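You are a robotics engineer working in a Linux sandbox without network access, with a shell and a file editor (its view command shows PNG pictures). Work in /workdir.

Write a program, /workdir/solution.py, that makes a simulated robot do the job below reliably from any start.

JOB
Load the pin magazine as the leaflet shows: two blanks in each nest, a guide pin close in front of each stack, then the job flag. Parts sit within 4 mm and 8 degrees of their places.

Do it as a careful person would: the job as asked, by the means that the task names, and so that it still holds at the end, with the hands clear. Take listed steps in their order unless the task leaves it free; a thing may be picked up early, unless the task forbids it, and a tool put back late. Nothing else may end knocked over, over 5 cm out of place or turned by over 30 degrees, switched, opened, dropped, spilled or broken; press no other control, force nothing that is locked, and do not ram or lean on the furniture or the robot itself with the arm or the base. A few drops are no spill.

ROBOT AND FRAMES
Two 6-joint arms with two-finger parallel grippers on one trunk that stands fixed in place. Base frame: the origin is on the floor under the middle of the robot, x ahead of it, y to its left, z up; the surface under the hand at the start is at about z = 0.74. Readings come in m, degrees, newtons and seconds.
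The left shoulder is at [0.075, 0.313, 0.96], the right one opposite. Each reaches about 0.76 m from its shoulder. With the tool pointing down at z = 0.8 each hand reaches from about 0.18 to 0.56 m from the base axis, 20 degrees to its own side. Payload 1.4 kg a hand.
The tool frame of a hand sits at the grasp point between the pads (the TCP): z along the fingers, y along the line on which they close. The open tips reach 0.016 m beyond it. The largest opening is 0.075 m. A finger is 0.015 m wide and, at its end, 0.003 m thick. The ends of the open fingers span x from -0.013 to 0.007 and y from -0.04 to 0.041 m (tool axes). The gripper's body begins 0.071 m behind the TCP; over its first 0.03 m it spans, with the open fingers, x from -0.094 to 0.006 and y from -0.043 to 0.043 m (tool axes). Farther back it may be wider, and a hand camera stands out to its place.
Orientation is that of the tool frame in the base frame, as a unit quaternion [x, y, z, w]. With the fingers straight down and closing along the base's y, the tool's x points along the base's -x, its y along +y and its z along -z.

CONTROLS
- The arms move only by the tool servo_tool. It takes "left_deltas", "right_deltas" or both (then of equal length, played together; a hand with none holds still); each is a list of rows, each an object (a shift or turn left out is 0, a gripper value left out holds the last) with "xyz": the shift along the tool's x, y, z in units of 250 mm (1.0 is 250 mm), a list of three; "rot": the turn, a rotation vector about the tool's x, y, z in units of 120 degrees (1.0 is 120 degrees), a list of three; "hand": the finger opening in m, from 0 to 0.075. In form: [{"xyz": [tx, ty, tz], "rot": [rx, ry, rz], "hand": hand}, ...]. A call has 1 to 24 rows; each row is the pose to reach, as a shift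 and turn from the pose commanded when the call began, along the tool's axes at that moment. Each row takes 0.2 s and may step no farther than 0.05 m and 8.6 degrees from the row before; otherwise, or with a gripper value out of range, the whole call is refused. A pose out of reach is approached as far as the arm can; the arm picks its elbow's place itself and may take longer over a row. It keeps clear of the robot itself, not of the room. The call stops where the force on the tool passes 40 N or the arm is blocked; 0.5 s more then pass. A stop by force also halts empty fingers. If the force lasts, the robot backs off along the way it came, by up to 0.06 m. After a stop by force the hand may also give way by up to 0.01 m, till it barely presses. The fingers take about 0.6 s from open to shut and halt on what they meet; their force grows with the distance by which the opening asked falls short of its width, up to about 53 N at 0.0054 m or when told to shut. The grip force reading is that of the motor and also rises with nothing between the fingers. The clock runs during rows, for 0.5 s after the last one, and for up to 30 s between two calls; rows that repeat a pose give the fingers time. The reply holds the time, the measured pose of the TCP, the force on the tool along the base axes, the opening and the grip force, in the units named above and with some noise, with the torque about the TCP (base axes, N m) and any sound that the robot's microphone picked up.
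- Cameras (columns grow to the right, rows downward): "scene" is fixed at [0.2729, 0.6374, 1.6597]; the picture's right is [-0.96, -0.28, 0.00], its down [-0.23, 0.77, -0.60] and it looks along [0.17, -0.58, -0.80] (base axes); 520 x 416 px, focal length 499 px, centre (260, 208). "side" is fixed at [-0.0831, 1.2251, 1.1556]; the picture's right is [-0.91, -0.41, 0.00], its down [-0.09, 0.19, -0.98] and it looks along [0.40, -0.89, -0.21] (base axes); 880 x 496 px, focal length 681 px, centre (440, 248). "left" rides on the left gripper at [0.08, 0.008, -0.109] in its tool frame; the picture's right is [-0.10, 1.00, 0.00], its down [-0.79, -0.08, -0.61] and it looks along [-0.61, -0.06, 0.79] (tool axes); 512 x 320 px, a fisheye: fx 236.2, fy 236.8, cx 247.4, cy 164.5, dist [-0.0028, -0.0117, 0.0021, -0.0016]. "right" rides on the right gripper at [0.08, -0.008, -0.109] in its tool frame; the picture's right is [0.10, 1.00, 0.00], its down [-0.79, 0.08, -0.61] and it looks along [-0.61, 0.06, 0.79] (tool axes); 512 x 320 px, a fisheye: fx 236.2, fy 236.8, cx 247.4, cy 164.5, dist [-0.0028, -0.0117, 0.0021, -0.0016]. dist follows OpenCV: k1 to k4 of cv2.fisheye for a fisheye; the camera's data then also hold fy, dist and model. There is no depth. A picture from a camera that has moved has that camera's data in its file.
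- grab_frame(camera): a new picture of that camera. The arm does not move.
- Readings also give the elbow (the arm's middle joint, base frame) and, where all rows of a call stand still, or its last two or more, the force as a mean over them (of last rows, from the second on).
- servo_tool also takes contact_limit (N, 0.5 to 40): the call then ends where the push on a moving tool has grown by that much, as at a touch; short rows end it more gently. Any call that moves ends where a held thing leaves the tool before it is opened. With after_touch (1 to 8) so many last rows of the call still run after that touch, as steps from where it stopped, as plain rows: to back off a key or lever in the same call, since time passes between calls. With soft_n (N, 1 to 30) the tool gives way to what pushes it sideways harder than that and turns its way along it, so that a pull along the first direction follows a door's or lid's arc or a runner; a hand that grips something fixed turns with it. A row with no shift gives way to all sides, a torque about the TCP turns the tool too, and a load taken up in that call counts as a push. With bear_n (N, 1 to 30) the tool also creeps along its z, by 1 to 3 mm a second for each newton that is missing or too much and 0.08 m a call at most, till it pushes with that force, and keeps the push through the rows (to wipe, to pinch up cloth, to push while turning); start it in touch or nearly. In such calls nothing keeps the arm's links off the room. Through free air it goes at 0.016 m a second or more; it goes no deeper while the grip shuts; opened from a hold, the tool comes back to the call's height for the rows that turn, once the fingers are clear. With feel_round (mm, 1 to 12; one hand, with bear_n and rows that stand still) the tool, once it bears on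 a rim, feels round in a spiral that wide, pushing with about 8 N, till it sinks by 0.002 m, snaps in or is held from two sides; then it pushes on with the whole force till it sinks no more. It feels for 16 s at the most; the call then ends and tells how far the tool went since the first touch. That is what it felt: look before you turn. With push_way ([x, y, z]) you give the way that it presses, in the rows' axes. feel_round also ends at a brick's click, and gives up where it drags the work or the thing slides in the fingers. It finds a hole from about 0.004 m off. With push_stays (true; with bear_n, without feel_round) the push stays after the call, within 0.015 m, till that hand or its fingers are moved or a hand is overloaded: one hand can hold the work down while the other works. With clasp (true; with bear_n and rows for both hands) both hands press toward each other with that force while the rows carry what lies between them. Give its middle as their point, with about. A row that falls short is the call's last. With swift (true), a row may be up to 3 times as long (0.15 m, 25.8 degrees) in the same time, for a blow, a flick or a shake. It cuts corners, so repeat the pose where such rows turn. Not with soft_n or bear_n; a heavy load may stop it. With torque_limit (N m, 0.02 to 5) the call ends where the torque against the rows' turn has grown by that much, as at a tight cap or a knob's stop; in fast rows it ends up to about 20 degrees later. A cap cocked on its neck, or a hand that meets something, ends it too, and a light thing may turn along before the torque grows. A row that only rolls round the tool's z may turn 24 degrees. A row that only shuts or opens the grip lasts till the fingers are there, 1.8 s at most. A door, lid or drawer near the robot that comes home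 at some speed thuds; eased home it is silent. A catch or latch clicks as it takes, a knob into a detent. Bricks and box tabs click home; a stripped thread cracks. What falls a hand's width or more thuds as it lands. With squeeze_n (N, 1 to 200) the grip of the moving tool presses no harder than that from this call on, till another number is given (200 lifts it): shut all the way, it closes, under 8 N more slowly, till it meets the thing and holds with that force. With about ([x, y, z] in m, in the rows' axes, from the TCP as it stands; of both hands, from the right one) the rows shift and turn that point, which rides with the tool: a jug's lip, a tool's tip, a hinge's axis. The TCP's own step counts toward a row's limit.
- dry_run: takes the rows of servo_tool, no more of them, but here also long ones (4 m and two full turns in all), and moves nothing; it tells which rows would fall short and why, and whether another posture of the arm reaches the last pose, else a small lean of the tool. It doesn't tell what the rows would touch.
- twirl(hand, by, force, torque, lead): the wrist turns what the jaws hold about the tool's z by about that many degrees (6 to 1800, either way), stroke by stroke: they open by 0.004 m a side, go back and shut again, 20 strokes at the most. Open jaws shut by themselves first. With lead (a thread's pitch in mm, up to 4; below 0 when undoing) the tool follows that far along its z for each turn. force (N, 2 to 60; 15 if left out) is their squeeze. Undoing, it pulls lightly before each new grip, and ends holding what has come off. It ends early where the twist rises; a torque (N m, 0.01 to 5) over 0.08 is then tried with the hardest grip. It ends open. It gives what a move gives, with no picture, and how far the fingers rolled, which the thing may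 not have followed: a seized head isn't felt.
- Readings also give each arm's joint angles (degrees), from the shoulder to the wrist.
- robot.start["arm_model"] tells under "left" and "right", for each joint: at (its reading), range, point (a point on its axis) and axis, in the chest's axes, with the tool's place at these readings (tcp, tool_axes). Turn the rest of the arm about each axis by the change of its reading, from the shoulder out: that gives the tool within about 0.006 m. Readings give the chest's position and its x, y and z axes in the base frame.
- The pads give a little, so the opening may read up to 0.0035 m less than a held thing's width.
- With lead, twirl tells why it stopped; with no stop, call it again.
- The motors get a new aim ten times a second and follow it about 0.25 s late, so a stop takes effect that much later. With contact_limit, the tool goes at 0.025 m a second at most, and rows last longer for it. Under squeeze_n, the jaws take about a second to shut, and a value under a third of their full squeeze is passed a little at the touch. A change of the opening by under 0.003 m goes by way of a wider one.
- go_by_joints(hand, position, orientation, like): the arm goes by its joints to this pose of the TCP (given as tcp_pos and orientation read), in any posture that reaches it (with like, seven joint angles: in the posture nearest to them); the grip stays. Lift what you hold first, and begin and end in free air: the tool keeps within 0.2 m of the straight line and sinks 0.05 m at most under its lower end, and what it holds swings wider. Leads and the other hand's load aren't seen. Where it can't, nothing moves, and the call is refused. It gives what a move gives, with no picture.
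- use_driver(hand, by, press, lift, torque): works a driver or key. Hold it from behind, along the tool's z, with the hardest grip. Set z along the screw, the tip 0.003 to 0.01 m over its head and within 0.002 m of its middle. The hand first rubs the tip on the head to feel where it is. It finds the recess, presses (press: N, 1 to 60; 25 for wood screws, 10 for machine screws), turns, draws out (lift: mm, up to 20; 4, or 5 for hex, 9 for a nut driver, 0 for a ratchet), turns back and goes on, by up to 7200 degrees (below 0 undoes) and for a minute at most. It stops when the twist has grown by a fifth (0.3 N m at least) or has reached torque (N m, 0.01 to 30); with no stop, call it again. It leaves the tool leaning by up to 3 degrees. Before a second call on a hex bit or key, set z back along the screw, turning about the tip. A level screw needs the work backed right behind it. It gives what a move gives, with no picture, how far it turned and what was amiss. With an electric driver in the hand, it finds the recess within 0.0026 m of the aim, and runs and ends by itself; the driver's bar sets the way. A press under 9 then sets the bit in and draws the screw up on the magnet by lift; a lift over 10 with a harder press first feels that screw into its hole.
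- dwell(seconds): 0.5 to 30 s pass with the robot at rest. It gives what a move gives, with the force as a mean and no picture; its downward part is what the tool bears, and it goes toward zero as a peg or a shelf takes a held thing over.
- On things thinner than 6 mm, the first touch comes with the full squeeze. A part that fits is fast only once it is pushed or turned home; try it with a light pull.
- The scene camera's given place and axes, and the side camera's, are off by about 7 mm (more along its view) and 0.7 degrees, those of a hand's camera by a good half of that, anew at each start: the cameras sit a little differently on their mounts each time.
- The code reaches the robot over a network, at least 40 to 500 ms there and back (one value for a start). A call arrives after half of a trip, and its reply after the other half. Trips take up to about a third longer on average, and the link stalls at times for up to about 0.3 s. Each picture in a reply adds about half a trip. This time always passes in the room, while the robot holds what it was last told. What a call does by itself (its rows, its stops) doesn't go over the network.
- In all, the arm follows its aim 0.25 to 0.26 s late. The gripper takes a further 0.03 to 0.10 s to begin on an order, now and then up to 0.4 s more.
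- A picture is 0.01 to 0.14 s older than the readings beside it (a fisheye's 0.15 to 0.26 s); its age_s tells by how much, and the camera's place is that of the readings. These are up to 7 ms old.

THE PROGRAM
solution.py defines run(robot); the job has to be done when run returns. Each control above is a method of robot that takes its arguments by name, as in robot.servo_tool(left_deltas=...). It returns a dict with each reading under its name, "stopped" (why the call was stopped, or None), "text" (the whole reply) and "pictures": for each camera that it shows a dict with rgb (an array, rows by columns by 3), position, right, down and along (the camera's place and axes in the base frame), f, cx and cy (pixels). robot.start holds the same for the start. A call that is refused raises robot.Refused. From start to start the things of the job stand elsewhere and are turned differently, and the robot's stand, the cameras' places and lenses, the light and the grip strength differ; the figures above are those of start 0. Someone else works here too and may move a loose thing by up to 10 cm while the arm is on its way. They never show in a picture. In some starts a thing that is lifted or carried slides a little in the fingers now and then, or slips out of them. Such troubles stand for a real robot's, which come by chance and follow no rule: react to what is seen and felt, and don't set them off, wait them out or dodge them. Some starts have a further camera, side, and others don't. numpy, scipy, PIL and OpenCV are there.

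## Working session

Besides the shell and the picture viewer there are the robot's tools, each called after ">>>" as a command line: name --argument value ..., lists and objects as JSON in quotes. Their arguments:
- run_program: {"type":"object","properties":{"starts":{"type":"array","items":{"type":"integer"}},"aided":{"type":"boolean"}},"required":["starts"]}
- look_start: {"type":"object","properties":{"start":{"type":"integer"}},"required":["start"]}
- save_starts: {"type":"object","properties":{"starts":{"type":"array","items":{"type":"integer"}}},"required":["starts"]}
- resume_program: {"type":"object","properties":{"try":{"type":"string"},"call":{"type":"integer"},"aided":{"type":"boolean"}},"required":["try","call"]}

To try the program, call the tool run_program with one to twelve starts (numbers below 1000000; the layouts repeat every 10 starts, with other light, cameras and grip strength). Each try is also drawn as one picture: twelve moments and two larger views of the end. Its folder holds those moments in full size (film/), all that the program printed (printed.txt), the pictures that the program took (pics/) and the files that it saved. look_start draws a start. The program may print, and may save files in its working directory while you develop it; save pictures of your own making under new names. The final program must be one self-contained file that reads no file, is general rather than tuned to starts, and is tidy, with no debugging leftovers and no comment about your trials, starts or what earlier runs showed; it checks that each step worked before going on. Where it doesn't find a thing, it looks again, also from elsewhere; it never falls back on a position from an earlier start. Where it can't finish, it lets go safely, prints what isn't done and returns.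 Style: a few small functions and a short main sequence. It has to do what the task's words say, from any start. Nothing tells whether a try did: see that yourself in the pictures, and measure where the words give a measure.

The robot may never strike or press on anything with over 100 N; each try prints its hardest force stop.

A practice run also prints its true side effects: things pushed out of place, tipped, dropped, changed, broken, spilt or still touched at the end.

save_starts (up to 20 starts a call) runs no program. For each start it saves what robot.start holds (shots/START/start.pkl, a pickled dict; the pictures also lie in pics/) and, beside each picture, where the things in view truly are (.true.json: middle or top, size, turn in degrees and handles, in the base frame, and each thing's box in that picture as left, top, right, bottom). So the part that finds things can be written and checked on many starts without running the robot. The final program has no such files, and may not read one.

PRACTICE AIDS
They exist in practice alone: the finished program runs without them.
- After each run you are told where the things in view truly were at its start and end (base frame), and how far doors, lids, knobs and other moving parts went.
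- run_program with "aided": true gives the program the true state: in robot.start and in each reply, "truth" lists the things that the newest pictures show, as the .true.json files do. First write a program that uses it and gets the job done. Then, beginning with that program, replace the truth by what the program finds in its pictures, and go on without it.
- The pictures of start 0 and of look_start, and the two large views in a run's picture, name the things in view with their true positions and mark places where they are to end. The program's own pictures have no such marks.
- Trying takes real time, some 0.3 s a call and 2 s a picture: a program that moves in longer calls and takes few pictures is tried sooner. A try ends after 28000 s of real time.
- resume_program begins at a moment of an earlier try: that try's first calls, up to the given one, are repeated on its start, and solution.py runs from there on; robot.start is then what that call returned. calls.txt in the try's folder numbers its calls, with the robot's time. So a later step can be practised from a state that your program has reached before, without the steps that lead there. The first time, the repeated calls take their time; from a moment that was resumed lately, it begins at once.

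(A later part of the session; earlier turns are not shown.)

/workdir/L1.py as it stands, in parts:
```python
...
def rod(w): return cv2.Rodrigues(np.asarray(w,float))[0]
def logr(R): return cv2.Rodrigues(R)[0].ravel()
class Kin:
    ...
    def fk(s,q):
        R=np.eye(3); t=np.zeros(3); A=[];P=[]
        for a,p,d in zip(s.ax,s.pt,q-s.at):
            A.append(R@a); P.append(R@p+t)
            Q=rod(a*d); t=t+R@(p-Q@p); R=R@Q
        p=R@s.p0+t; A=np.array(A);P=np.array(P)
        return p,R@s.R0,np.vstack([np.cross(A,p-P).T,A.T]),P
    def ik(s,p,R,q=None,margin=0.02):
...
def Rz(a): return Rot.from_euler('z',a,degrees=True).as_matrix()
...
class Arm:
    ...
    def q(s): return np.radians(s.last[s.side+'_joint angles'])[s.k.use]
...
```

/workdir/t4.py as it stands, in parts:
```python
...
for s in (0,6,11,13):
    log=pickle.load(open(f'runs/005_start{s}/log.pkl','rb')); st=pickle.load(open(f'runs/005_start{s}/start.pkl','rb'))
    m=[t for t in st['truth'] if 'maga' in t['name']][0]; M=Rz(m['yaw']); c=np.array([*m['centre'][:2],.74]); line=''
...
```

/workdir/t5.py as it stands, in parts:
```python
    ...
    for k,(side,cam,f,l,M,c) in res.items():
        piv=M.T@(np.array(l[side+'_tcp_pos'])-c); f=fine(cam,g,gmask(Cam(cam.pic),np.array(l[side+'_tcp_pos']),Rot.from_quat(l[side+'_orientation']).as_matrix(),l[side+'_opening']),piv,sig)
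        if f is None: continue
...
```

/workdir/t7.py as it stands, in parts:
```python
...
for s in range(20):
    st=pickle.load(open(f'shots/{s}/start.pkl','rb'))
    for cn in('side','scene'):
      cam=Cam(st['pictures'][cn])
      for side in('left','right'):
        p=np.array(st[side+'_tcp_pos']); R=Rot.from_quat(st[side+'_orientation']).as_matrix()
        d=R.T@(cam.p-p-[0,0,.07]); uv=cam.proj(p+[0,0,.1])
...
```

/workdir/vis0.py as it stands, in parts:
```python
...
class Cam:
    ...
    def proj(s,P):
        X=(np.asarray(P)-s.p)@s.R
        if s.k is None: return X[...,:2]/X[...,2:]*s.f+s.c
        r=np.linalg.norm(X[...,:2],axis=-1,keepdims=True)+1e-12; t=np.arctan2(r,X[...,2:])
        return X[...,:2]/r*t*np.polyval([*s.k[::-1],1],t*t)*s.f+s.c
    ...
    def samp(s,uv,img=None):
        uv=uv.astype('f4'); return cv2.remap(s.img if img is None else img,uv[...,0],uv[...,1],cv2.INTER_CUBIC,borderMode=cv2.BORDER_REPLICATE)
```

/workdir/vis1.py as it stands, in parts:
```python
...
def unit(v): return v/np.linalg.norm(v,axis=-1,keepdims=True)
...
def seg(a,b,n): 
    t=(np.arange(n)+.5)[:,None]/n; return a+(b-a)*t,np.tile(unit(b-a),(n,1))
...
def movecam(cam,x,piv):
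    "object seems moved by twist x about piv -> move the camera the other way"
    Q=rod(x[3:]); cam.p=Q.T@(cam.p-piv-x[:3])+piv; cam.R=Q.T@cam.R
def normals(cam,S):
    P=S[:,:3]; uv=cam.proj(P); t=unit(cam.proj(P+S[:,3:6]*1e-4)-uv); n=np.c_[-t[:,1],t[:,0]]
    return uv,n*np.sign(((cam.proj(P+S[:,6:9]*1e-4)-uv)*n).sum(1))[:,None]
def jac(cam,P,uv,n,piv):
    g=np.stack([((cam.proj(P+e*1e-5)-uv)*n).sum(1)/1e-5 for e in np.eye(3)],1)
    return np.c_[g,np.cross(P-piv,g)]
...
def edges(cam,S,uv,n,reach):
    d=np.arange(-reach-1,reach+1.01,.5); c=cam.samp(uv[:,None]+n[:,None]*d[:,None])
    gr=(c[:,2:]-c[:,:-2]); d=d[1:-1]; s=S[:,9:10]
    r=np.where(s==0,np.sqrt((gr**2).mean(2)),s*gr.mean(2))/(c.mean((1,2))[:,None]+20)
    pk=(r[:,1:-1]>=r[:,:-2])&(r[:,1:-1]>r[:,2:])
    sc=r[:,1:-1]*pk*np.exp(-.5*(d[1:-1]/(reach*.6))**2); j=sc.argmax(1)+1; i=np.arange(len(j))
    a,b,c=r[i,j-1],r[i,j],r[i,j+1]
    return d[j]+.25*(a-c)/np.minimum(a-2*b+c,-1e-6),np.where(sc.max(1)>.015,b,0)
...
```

View /workdir/v/a.png

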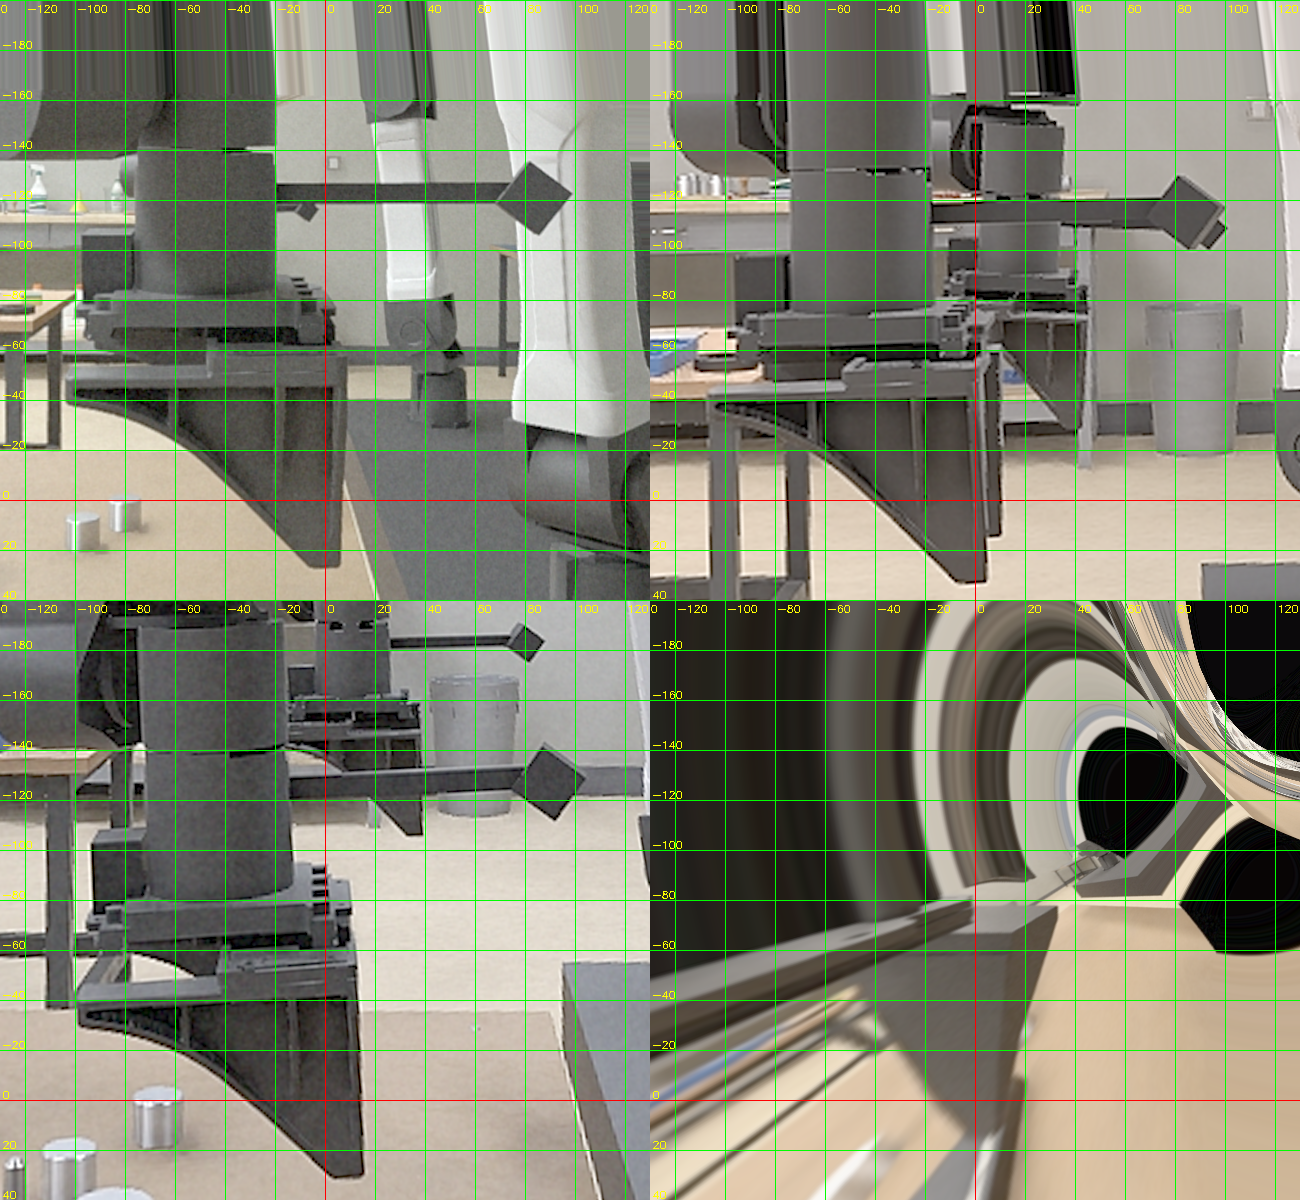

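```bash
cd /workdir; cat > t8.py <<'E'
from vis1 import *
ZO=np.array([15,5,-5,-18,-36,-55])/1e3; ZI=np.array([16,4,-10,-24])/1e3
g=np.array([3,5,8,13,18,22, -5,-16,-27,-39, 6.5,6.,16])/1e3
def fing(g,w):
    out=[]
    for s in(1,-1):
        A=np.c_[np.interp(ZO,[-.055,.015],g[[11,10]]),s*(w/2+g[:6]),ZO]; B=np.c_[g[6:10],np.full(4,s*w/2),ZI]
        for a,b in zip(A,A[1:]): P,T=seg(a,b,6); out.append(np.c_[P,T,np.tile([0,s,0,1,0,0],(6,1))])
        for a,b in zip(B,B[1:]): P,T=seg(a,b,6); out.append(np.c_[P,T,np.tile([0,-s,0,1,1,0],(6,1))])
        P,T=seg(np.array([g[10],s*w/2,g[12]]),B[0],6); out.append(np.c_[P,T,np.tile([0,-s,0,1,2,0],(6,1))])
    return np.vstack(out)
def tcam(pic,l,side):
    cam=Cam(pic); p=np.array(l[side+'_tcp_pos']); R=Rot.from_quat(l[side+'_orientation']).as_matrix()
    cam.p=R.T@(cam.p-p); cam.R=R.T@cam.R; cam.w=l[side+'_opening']; return cam
groups=[]
for s in (0,6,11,13):
    log=pickle.load(open(f'runs/005_start{s}/log.pkl','rb'))
    for side in('left','right'): groups.append([(s,side),[tcam(r['pictures'][side],l,side) for sd,r,l in log if sd==side],np.zeros(6)])
for s in range(60):
    st=pickle.load(open(f'shots/{s}/start.pkl','rb'))
    for side in('left','right'): groups.append([(s,side),[tcam(st['pictures'][side],st,side)],np.zeros(6)])
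print({tuple(c.f)+tuple(c.c) for _,cs,_ in groups for c in cs}, np.std([cs[0].p for k,cs,_ in groups if k[1]=='left'],0),groups[0][1][0].p,groups[1][1][0].p)
sig=np.array([.003]*3+[.005]*3); rng=np.random.default_rng(0)
for k,cs,tot in groups:
    mu=np.zeros(3); sd=.004
    for b in(3,3,2,2,1.5):
        X=mu+rng.normal(0,sd,(300,3)); sc=0
        for c in cs[:5]:
            S=fing(g,c.w); uv,n=normals(c,S); u=c.proj(S[:,:3]+X[:,None]); F=np.log(c.img[...,0]+15)
            sc=sc+np.tanh((c.samp(u+n*b,F)-c.samp(u-n*b,F))/.8).sum(1)
        mu=X[np.argsort(-sc)[:10]].mean(0); sd*=.6
    tot[:3]=mu
    for c in cs: movecam(c,tot,c.p)
for it in range(14):
    n=len(g); A=np.eye(n)/.01**2; b=np.zeros(n); reach=4 if it<6 else 2; qs=[]
    for k,cs,tot in groups:
        Js=[];Ks=[];ds=[];ws=[]
        for c in cs:
            S=fing(g,c.w); uv,nn=normals(c,S); d,st=edges(c,S,uv,nn,reach)
            Js.append(jac(c,S[:,:3],uv,nn,c.p)); Ks.append(np.stack([((c.proj(fing(g+e*1e-5,c.w)[:,:3])-uv)*nn).sum(1)/1e-5 for e in np.eye(n)],1)); ds.append(d)
            ws.append(np.minimum(st/.15,1)/(1+(d/reach/.3)**2)**2*((S[:,10]==0)|(c.w>.03)))
        J,K,d,w=map(np.concatenate,(Js,Ks,ds,ws)); Hi=np.linalg.inv(J.T@(w[:,None]*J)+np.diag(sig**-2.)); B=K.T@(w[:,None]*J); r=J.T@(w*d)-tot/sig**2
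        A+=K.T@(w[:,None]*K)-B@Hi@B.T; b+=K.T@(w*d)-B@Hi@r; qs.append((Hi,B,r,np.mean(abs(d)<.7)))
    x=np.linalg.solve(A,b)*(it>1); g=g+x
    for (k,cs,tot),(Hi,B,r,_) in zip(groups,qs):
        y=Hi@(r-B.T@x); tot+=y
        for c in cs: movecam(c,y,c.p.copy())
    if it%3==1: print((g*1e3).round(1),np.mean([q[3] for q in qs]).round(3),np.min([q[3] for q in qs]).round(3))
T=np.array([t for _,_,t in groups]); print(T.mean(0)*1e3,T.std(0)*1e3)
for k,cs,t in groups[:8]: print(k,(-t*1e3).round(1),[(-u*1e3).round(1) for kk,_,u in groups[8:] if kk==k][0])
ims=[]
for c in [groups[2][1][0],groups[2][1][3],groups[20][1][0]]:
    im=cv2.resize((255*(c.pic['rgb']/255)**.6).astype('u1'),None,fx=3,fy=3,interpolation=cv2.INTER_CUBIC)
    for u in c.proj(fing(g,c.w)[:,:3]): cv2.circle(im,tuple((u*3+1).round().astype(int)),1,(0,255,0),-1)
    ims.append(im[360:800,480:1020])
cv2.imwrite('v/a.png',np.hstack(ims)[:,:,::-1])
E
python3 t8.py
```

```text
{(np.float64(236.2), np.float64(236.8), np.float64(247.4), np.float64(164.5))} [0.00092854 0.00092699 0.00020721] [ 0.0810969   0.00852942 -0.1095111 ] [ 0.08132005 -0.00749629 -0.10986066]
[  3.    5.    8.   13.   18.   22.   -5.  -16.  -27.  -39.    6.5   6.   16. ] 0.477 0.326
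[  3.    4.9   6.4  10.9  18.6  22.3  -5.1 -16.2 -25.1 -34.1   6.4   6.1  17.1] 0.828 0.423
[  2.9   4.7   6.2  10.3  18.2  23.6  -4.4 -15.7 -24.8 -33.6   6.4   6.6  16.3] 0.865 0.452
[  2.8   4.7   6.1  10.   17.8  23.7  -4.1 -15.5 -24.6 -33.3   6.4   6.8  15.9] 0.874 0.459
[  2.8   4.6   6.1   9.7  17.5  23.8  -4.  -15.4 -24.6 -33.2   6.4   7.2  15.7] 0.888 0.468
[ 0.0001847  -0.24558413 -0.63395797  1.2765481  -0.12630244 -0.33234026] [3.61589983 2.56009138 3.86082244 2.54970748 1.31564123 2.160437  ]
(0, 'left') [  1.9  -1.5   3.4  -4.2   3.5 -11.6] [ 2.7  0.   2.7  1.1  1.  -0.7]
(0, 'right') [-2.1  4.1  4.9 -0.   1.8 -2.9] [-2.4  4.8  5.1 -0.5 -0.2 -3.2]
(6, 'left') [-2.6 -2.3  6.3 -4.7 -1.5  2.5] [-2.6 -2.3  5.7 -2.9 -0.5  3.4]
(6, 'right') [ 0.3 -2.2 -0.6 -1.9 -1.7 -1.2] [ 0.  -1.3 -1.2 -0.4 -0.5 -0.2]
(11, 'left') [ 1.6  3.1 -0.2 -5.4  1.2  0.7] [ 1.6  3.6  1.  -2.   1.  -0.1]
(11, 'right') [ 1.6 -4.1  3.5 -0.4  2.9 -1.8] [ 1.5 -4.4  2.9 -0.5  0.1  1.8]
(13, 'left') [ 0.6  3.5  3.3 -3.1 -0.6  3.1] [ 1.   3.3  2.3 -3.7  0.3  1.5]
(13, 'right') [-2.4  1.4 -1.4 -0.3 -2.2 -4.5] [-1.8  1.3 -1.  -0.4 -2.3 -0.6]
```

View /workdir/v/a.png

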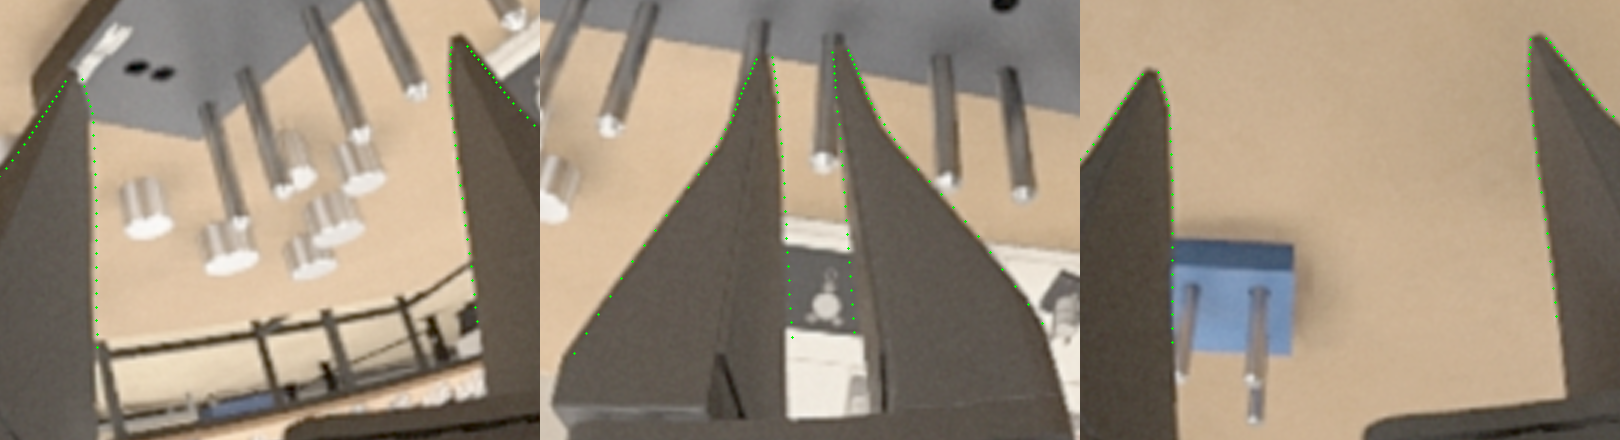

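```bash
cd /workdir; cat > t9.py <<'E'
from vis1 import *
import json
log=pickle.load(open(f'runs/005_start6/log.pkl','rb')); o=[]
for side,r,l in log[:22]:
    cam=Cam(r['pictures'][side]); p=np.array(l[side+'_tcp_pos']); R=Rot.from_quat(l[side+'_orientation']).as_matrix(); o.append(np.r_[R.T@(cam.p-p)*1e3,np.degrees(logr(R.T@cam.R))])
print(np.mean(o,0).round(2),np.std(o,0).round(2))
F={k:[] for k in('table','plate','rack','blanktop','blankside','flag')}; P=[]
for s in range(60):
    st=pickle.load(open(f'shots/{s}/start.pkl','rb')); cam=Cam(st['pictures']['scene']); th=json.load(open(f'shots/{s}/pics/000_scene.true.json'))['things']; P.append([*cam.p,'side' in st['pictures']])
    x,y=np.meshgrid(np.arange(.3,.75,.005),np.arange(-.5,.5,.005)); t=np.median(cam.samp(cam.proj(np.stack([x,y,0*x+.74],-1))),(0,1))
    def f(p):
        c=np.log((cam.samp(cam.proj(np.array([[p]])))[0,0]+8)/(t+8)); return [c[2]-c[0],c.mean(),c[0]]
    F['table'].append([np.log((t[0]+8)/(t[2]+8)),t.mean(),t[0]])
    for a in th:
        c=np.array(a['centre']); n=a['name']
        if 'maga' in n: F['plate']+=[f(c+Rz(a['yaw'])@[x,0,-.027]) for x in(-.086,0,.086)]
        if 'rack' in n: F['rack'].append(f(c+[0,0,.013]))
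        if 'flag' in n: F['flag'].append(f(c+[0,0,.03]))
        if 'blank' in n: F['blanktop'].append(f(c+[0,0,.016])); F['blankside'].append(f(c+unit((cam.p-c)*[1,1,0])*a['size'][0]/2))
for k,v in F.items(): print(k,np.percentile(v,[0,5,20,50,80,95,100],axis=0).T.round(2).tolist())
print(np.min(P,0),np.max(P,0))
ims=[]
for s in(1,9,6,13,16):
    st=pickle.load(open(f'shots/{s}/start.pkl','rb')); cam=Cam(st['pictures']['scene'])
    x,y=np.meshgrid(np.arange(-.1,.4,.002),np.arange(.55,-.55,-.002)); im=(255*np.clip(cam.samp(cam.proj(np.stack([x,y,0*x+.893],-1)))/255,0,1)**.6).astype('u1'); im[:,::25]=(0,255,0); im[:,50]=(255,0,0); ims.append(im[:550])
a=np.hstack(ims); ims=[]
for s,b in((1,(250,355)),(19,(280,345)),(15,None)):
    st=pickle.load(open(f'shots/{s}/start.pkl','rb')); cam=Cam(st['pictures']['side']); t=[t for t in json.load(open(f'shots/{s}/pics/000_side.true.json'))['things'] if 'flag' in t['name']][0]
    u,v=cam.proj(t['centre']).astype(int); ims.append(cv2.resize(cam.pic['rgb'][v-45:v+55,u-50:u+50],(416,416),interpolation=cv2.INTER_CUBIC))
cv2.imwrite('v/a.png',np.vstack([a[:,:1248],np.hstack(ims)])[:,:,::-1])
E
python3 t9.py
```

```text
[  80.11    9.14 -109.19  -28.46  -31.33   91.75] [0.9  0.29 0.23 0.06 0.05 0.06]
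table [[0.23, 0.28, 0.32, 0.4, 0.46, 0.52, 0.57], [108.71, 117.99, 127.63, 137.94, 148.86, 164.94, 188.49], [136.06, 139.23, 155.09, 166.68, 179.06, 192.3, 218.7]]
plate [[0.13, 0.31, 0.42, 0.47, 0.5, 0.53, 0.56], [-1.93, -1.15, -0.96, -0.62, -0.4, -0.15, 0.61], [-2.19, -1.38, -1.19, -0.85, -0.61, -0.3, 0.43]]
rack [[-0.44, 0.05, 0.65, 0.93, 1.22, 1.39, 1.45], [-0.52, -0.41, -0.33, -0.15, -0.08, 0.0, 0.24], [-1.1, -1.03, -0.9, -0.59, -0.46, -0.19, 0.23]]
blanktop [[-0.04, 0.02, 0.19, 0.37, 0.43, 0.47, 0.52], [-1.1, -0.14, 0.02, 0.39, 0.56, 0.63, 0.73], [-1.19, -0.25, -0.03, 0.23, 0.37, 0.44, 0.57]]
blankside [[-0.09, -0.03, 0.03, 0.23, 0.35, 0.41, 0.48], [-0.93, -0.38, -0.2, -0.03, 0.28, 0.47, 0.62], [-1.07, -0.42, -0.24, -0.09, 0.12, 0.31, 0.42]]
flag [[-1.44, -1.01, -0.61, -0.11, 0.35, 1.25, 1.41], [-0.92, -0.72, -0.41, -0.11, 0.11, 0.25, 0.3], [-1.06, -0.9, -0.6, -0.05, 0.2, 0.39, 0.41]]
[-0.2732 -0.9343  1.3928  1.    ] [1.312  1.1429 2.3394 1.    ]
```

View /workdir/v/a.png

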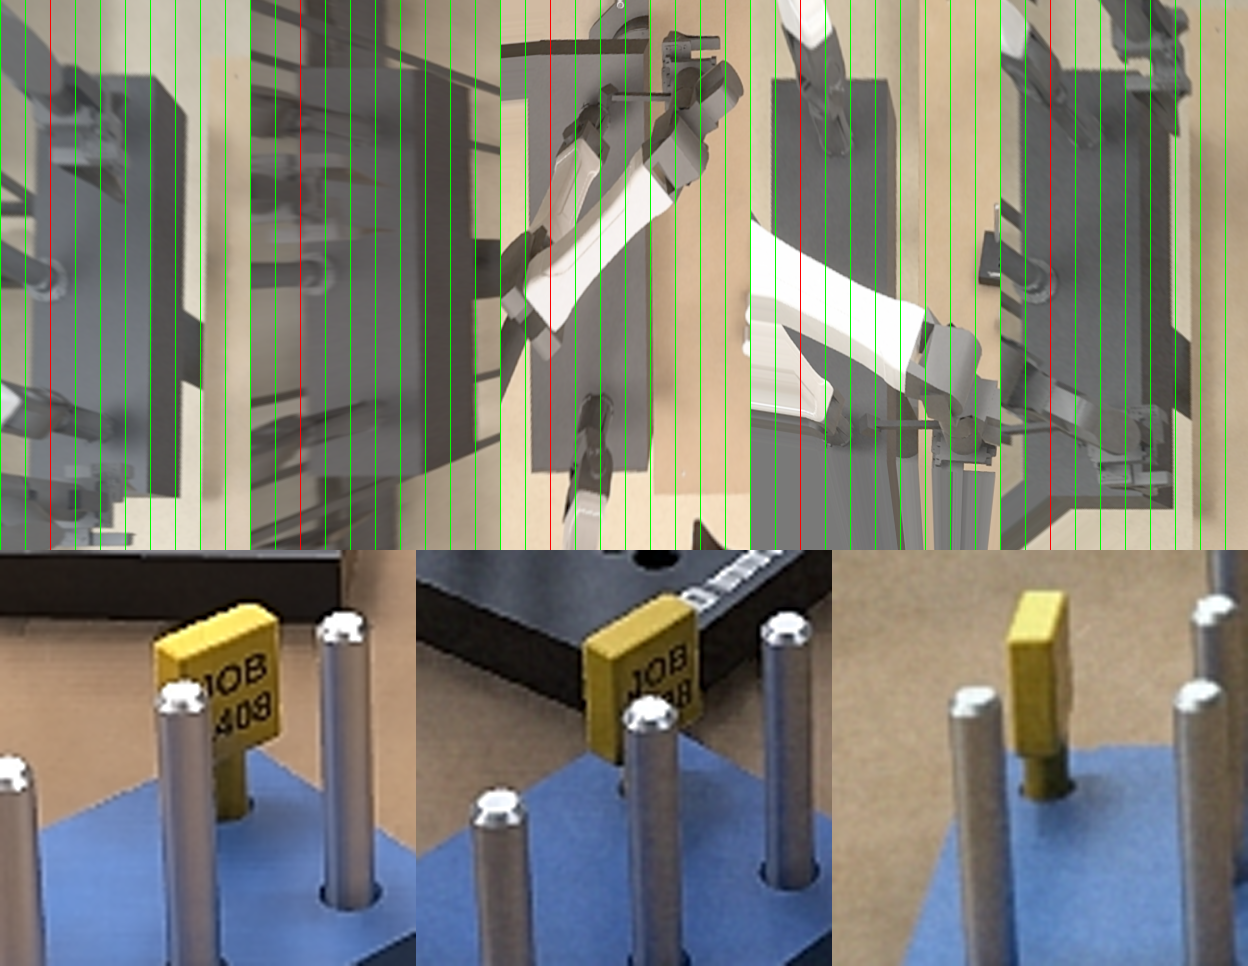

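```bash
cd /workdir; cat > t10.py <<'E'
from vis1 import *
from scipy.optimize import least_squares
log=pickle.load(open(f'runs/005_start6/log.pkl','rb')); st=pickle.load(open(f'runs/005_start6/start.pkl','rb'))
for side,r,l in log[:8]+log[22:28]:
    cam=Cam(r['pictures'][side]); p=np.array(l[side+'_tcp_pos']); R=Rot.from_quat(l[side+'_orientation']).as_matrix(); k=Kin(st,side); pp,RR,*_=k.fk(np.radians(l[side+'_joint angles'])[k.use])
    print(l[side+'_opening'],(R.T@(cam.p-p)*1e3).round(1),(R.T@(pp-p)*1e3).round(1),np.degrees(logr(R.T@cam.R)).round(2))
for s in range(8):
    st=pickle.load(open(f'shots/{s}/start.pkl','rb')); side='left'; l=st
    cam=Cam(st['pictures'][side]); p=np.array(l[side+'_tcp_pos']); R=Rot.from_quat(l[side+'_orientation']).as_matrix(); print(s,(R.T@(cam.p-p)*1e3).round(1))
# beam corner (front right top), seen in starts 1 and 6
A=[(Cam(pickle.load(open(f'shots/{s}/start.pkl','rb'))['pictures']['scene']),u) for s,u in((1,(113,165)),(6,(376,87)),(9,(146,149)),(13,(132,999)))][:3]
print(least_squares(lambda p:np.concatenate([c.proj(p)-u for c,u in A]),[.2,-.4,.88]).x)
E
python3 t10.py
```

```text
0.0749 [  81.7    8.8 -109.5] [-0.4  0.  -0.1] [-28.47 -31.24  91.74]
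0.0502 [  79.2    9.  -109.2] [ 0.1 -0.1  0. ] [-28.49 -31.39  91.81]
0.036 [  78.8    8.7 -108.9] [-0.3 -0.1  0.3] [-28.46 -31.37  91.82]
0.0119 [  79.7    9.3 -109.4] [ 0.1 -0.5 -0.4] [-28.34 -31.28  91.83]
0.0746 [  79.7    9.4 -109.1] [-0.4  0.2 -0.1] [-28.55 -31.39  91.82]
0.0495 [  80.6    9.3 -109.2] [-0.5  0.2 -0.1] [-28.46 -31.32  91.63]
0.0356 [  79.3    9.1 -109. ] [-0.   0.   0.5] [-28.45 -31.37  91.74]
0.0116 [  79.3    8.9 -109.6] [-0.  -0.2  0.2] [-28.5  -31.33  91.69]
0.0749 [  80.6   -8.5 -110.3] [ 0.1 -0.2 -0.1] [-30.67 -27.56  81.06]
0.0502 [  80.8   -7.1 -109.9] [-0.1  0.4 -0.4] [-30.63 -27.65  81.14]
0.036 [  80.6   -7.5 -110.3] [ 0.6 -0.2  0.1] [-30.61 -27.64  81.1 ]
0.0119 [  80.7   -7.1 -110.1] [ 0.4 -0.1  0. ] [-30.58 -27.71  81.02]
0.0746 [  81.1   -8.  -109.9] [-0.2  0.1 -0.3] [-30.64 -27.63  81.02]
0.0495 [  80.7   -7.4 -110.4] [ 0.4 -0.1 -0.2] [-30.67 -27.74  81.05]
0 [  79.9    9.1 -109.3]
1 [  80.6    8.7 -109.2]
2 [  78.8    8.4 -109.1]
3 [  80.9    8.7 -109.1]
4 [  79.5    9.  -109.3]
5 [  80.4    9.4 -109.3]
6 [  79.7    9.6 -108.8]
7 [  80.7    6.7 -109. ]
[ 0.17889684 -0.42352812  0.87853556]
```

```bash
cd /workdir; cat > t11.py <<'E'
from vis1 import *
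from scipy.optimize import least_squares
res,g=pickle.load(open('fits2.pkl','rb'))
for s in (0,6,11,13):
  st=pickle.load(open(f'runs/005_start{s}/start.pkl','rb')); log=pickle.load(open(f'runs/005_start{s}/log.pkl','rb'))
  for side in('left','right'):
    k=Kin(st,side); D=[]
    for (s_,i),(sd,cam,f,l,M,c) in res.items():
        if s_!=s or sd!=side or f['q']<.8: continue
        p=np.array(l[side+'_tcp_pos']); R=Rot.from_quat(l[side+'_orientation']).as_matrix(); c0=Cam(cam.pic)
        q=k.ik(p,R,np.radians(l[side+'_joint angles'])[k.use],0)[0]; _,_,J,P=k.fk(q)
        sgn=np.sign(q-np.radians(log[i-1][2][side+'_joint angles'])[k.use])
        tau=np.array([J[3:,j]@sum((m*np.cross(x-P[j],-Z) for m,x,jj in[(1.5,(P[1]+P[2])/2,1),(1.,(P[2]+P[3])/2,2),(.8,P[4],3),(.7,(P[5]*2+p)/3,5)] if jj>=j),np.zeros(3)) for j in range(6)])*9.8
        D.append((q,tau,R.T@(c0.p-p),R.T@c0.R,M@cam.p+c,M@cam.R,np.kron(np.eye(2),M)@f['H']@np.kron(np.eye(2),M).T,p,J,sgn))
    m0=np.mean([d[2] for d in D],0); line=''
    for name in('cam','tcp','dir','grav'):
        sg=np.array([.05]*6+[.003]*3+[.01]*3+[.004]*3+[.007]*3+[.0005]*3+[1e-6,1e-6,.005]+[.005]*6)
        def err(x):
            E=[]
            for q,tau,mp,mR,cp,cR,H,piv,J,sgn in D:
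                p,R,*_=k.fk(q+x[:6]+x[6:12]*tau+x[24:]*{'dir':sgn,'grav':np.tanh(tau/.1)}.get(name,0)); W=rod(x[21:24]); pp=W@(p+R@((mp if name=='cam' else m0)+x[12:15])-c)+c+x[18:21]; RR=W@R@rod(x[15:18])@mR
                Q=cR@RR.T; E.append(np.r_[cp+Q@(piv-pp)-piv,logr(Q)])
            return np.array(E)
        Ws=[np.linalg.cholesky(np.linalg.inv(np.linalg.inv(d[6]+np.eye(6))*2+d[8]@d[8].T*.002**2+np.eye(6)*.0003**2)).T for d in D]
        r=least_squares(lambda x:np.r_[np.concatenate([W@e for W,e in zip(Ws,err(x*sg))]),x],np.zeros(30),loss='soft_l1',f_scale=2); x=r.x*sg
        line+=f' {name} {r.cost:.0f}'+(str(np.degrees(x[24:]).round(2)) if name in('dir','grav') else '')
    print(s,side,len(D),line)
E
python3 t11.py
```

```text
0 left 11  cam 23 tcp 23 dir 17[-0.11  0.02  0.02  0.06 -0.04 -0.13] grav 21[ 0.   -0.01  0.01 -0.01  0.04  0.46]
0 right 20  cam 65 tcp 61 dir 39[-0.21 -0.07  0.01  0.04 -0.08 -0.01] grav 61[-0.    0.03 -0.02  0.02  0.04  0.04]
6 left 22  cam 39 tcp 38 dir 25[-0.15 -0.03 -0.02 -0.02  0.05 -0.07] grav 37[ 0.    0.    0.   -0.    0.1   0.24]
6 right 16  cam 32 tcp 29 dir 19[-0.17 -0.05  0.06  0.08 -0.01 -0.02] grav 29[ 0.    0.02 -0.02  0.02 -0.03  0.02]
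11 left 19  cam 33 tcp 34 dir 25[-0.12 -0.11 -0.08 -0.11  0.   -0.07] grav 33[-0.    0.01 -0.02  0.01 -0.24  0.15]
11 right 21  cam 20 tcp 19 dir 14[-0.08 -0.04 -0.01 -0.02 -0.07 -0.03] grav 19[-0.   -0.01  0.01 -0.02  0.1  -0.02]
13 left 13  cam 42 tcp 38 dir 32[-0.12  0.11  0.12  0.09  0.12 -0.03] grav 37[ 0.    0.01 -0.    0.01  0.32  0.13]
13 right 22  cam 31 tcp 31 dir 19[-0.13 -0.02 -0.    0.02 -0.04 -0.08] grav 30[ 0.   -0.    0.01 -0.01  0.14  0.23]
```

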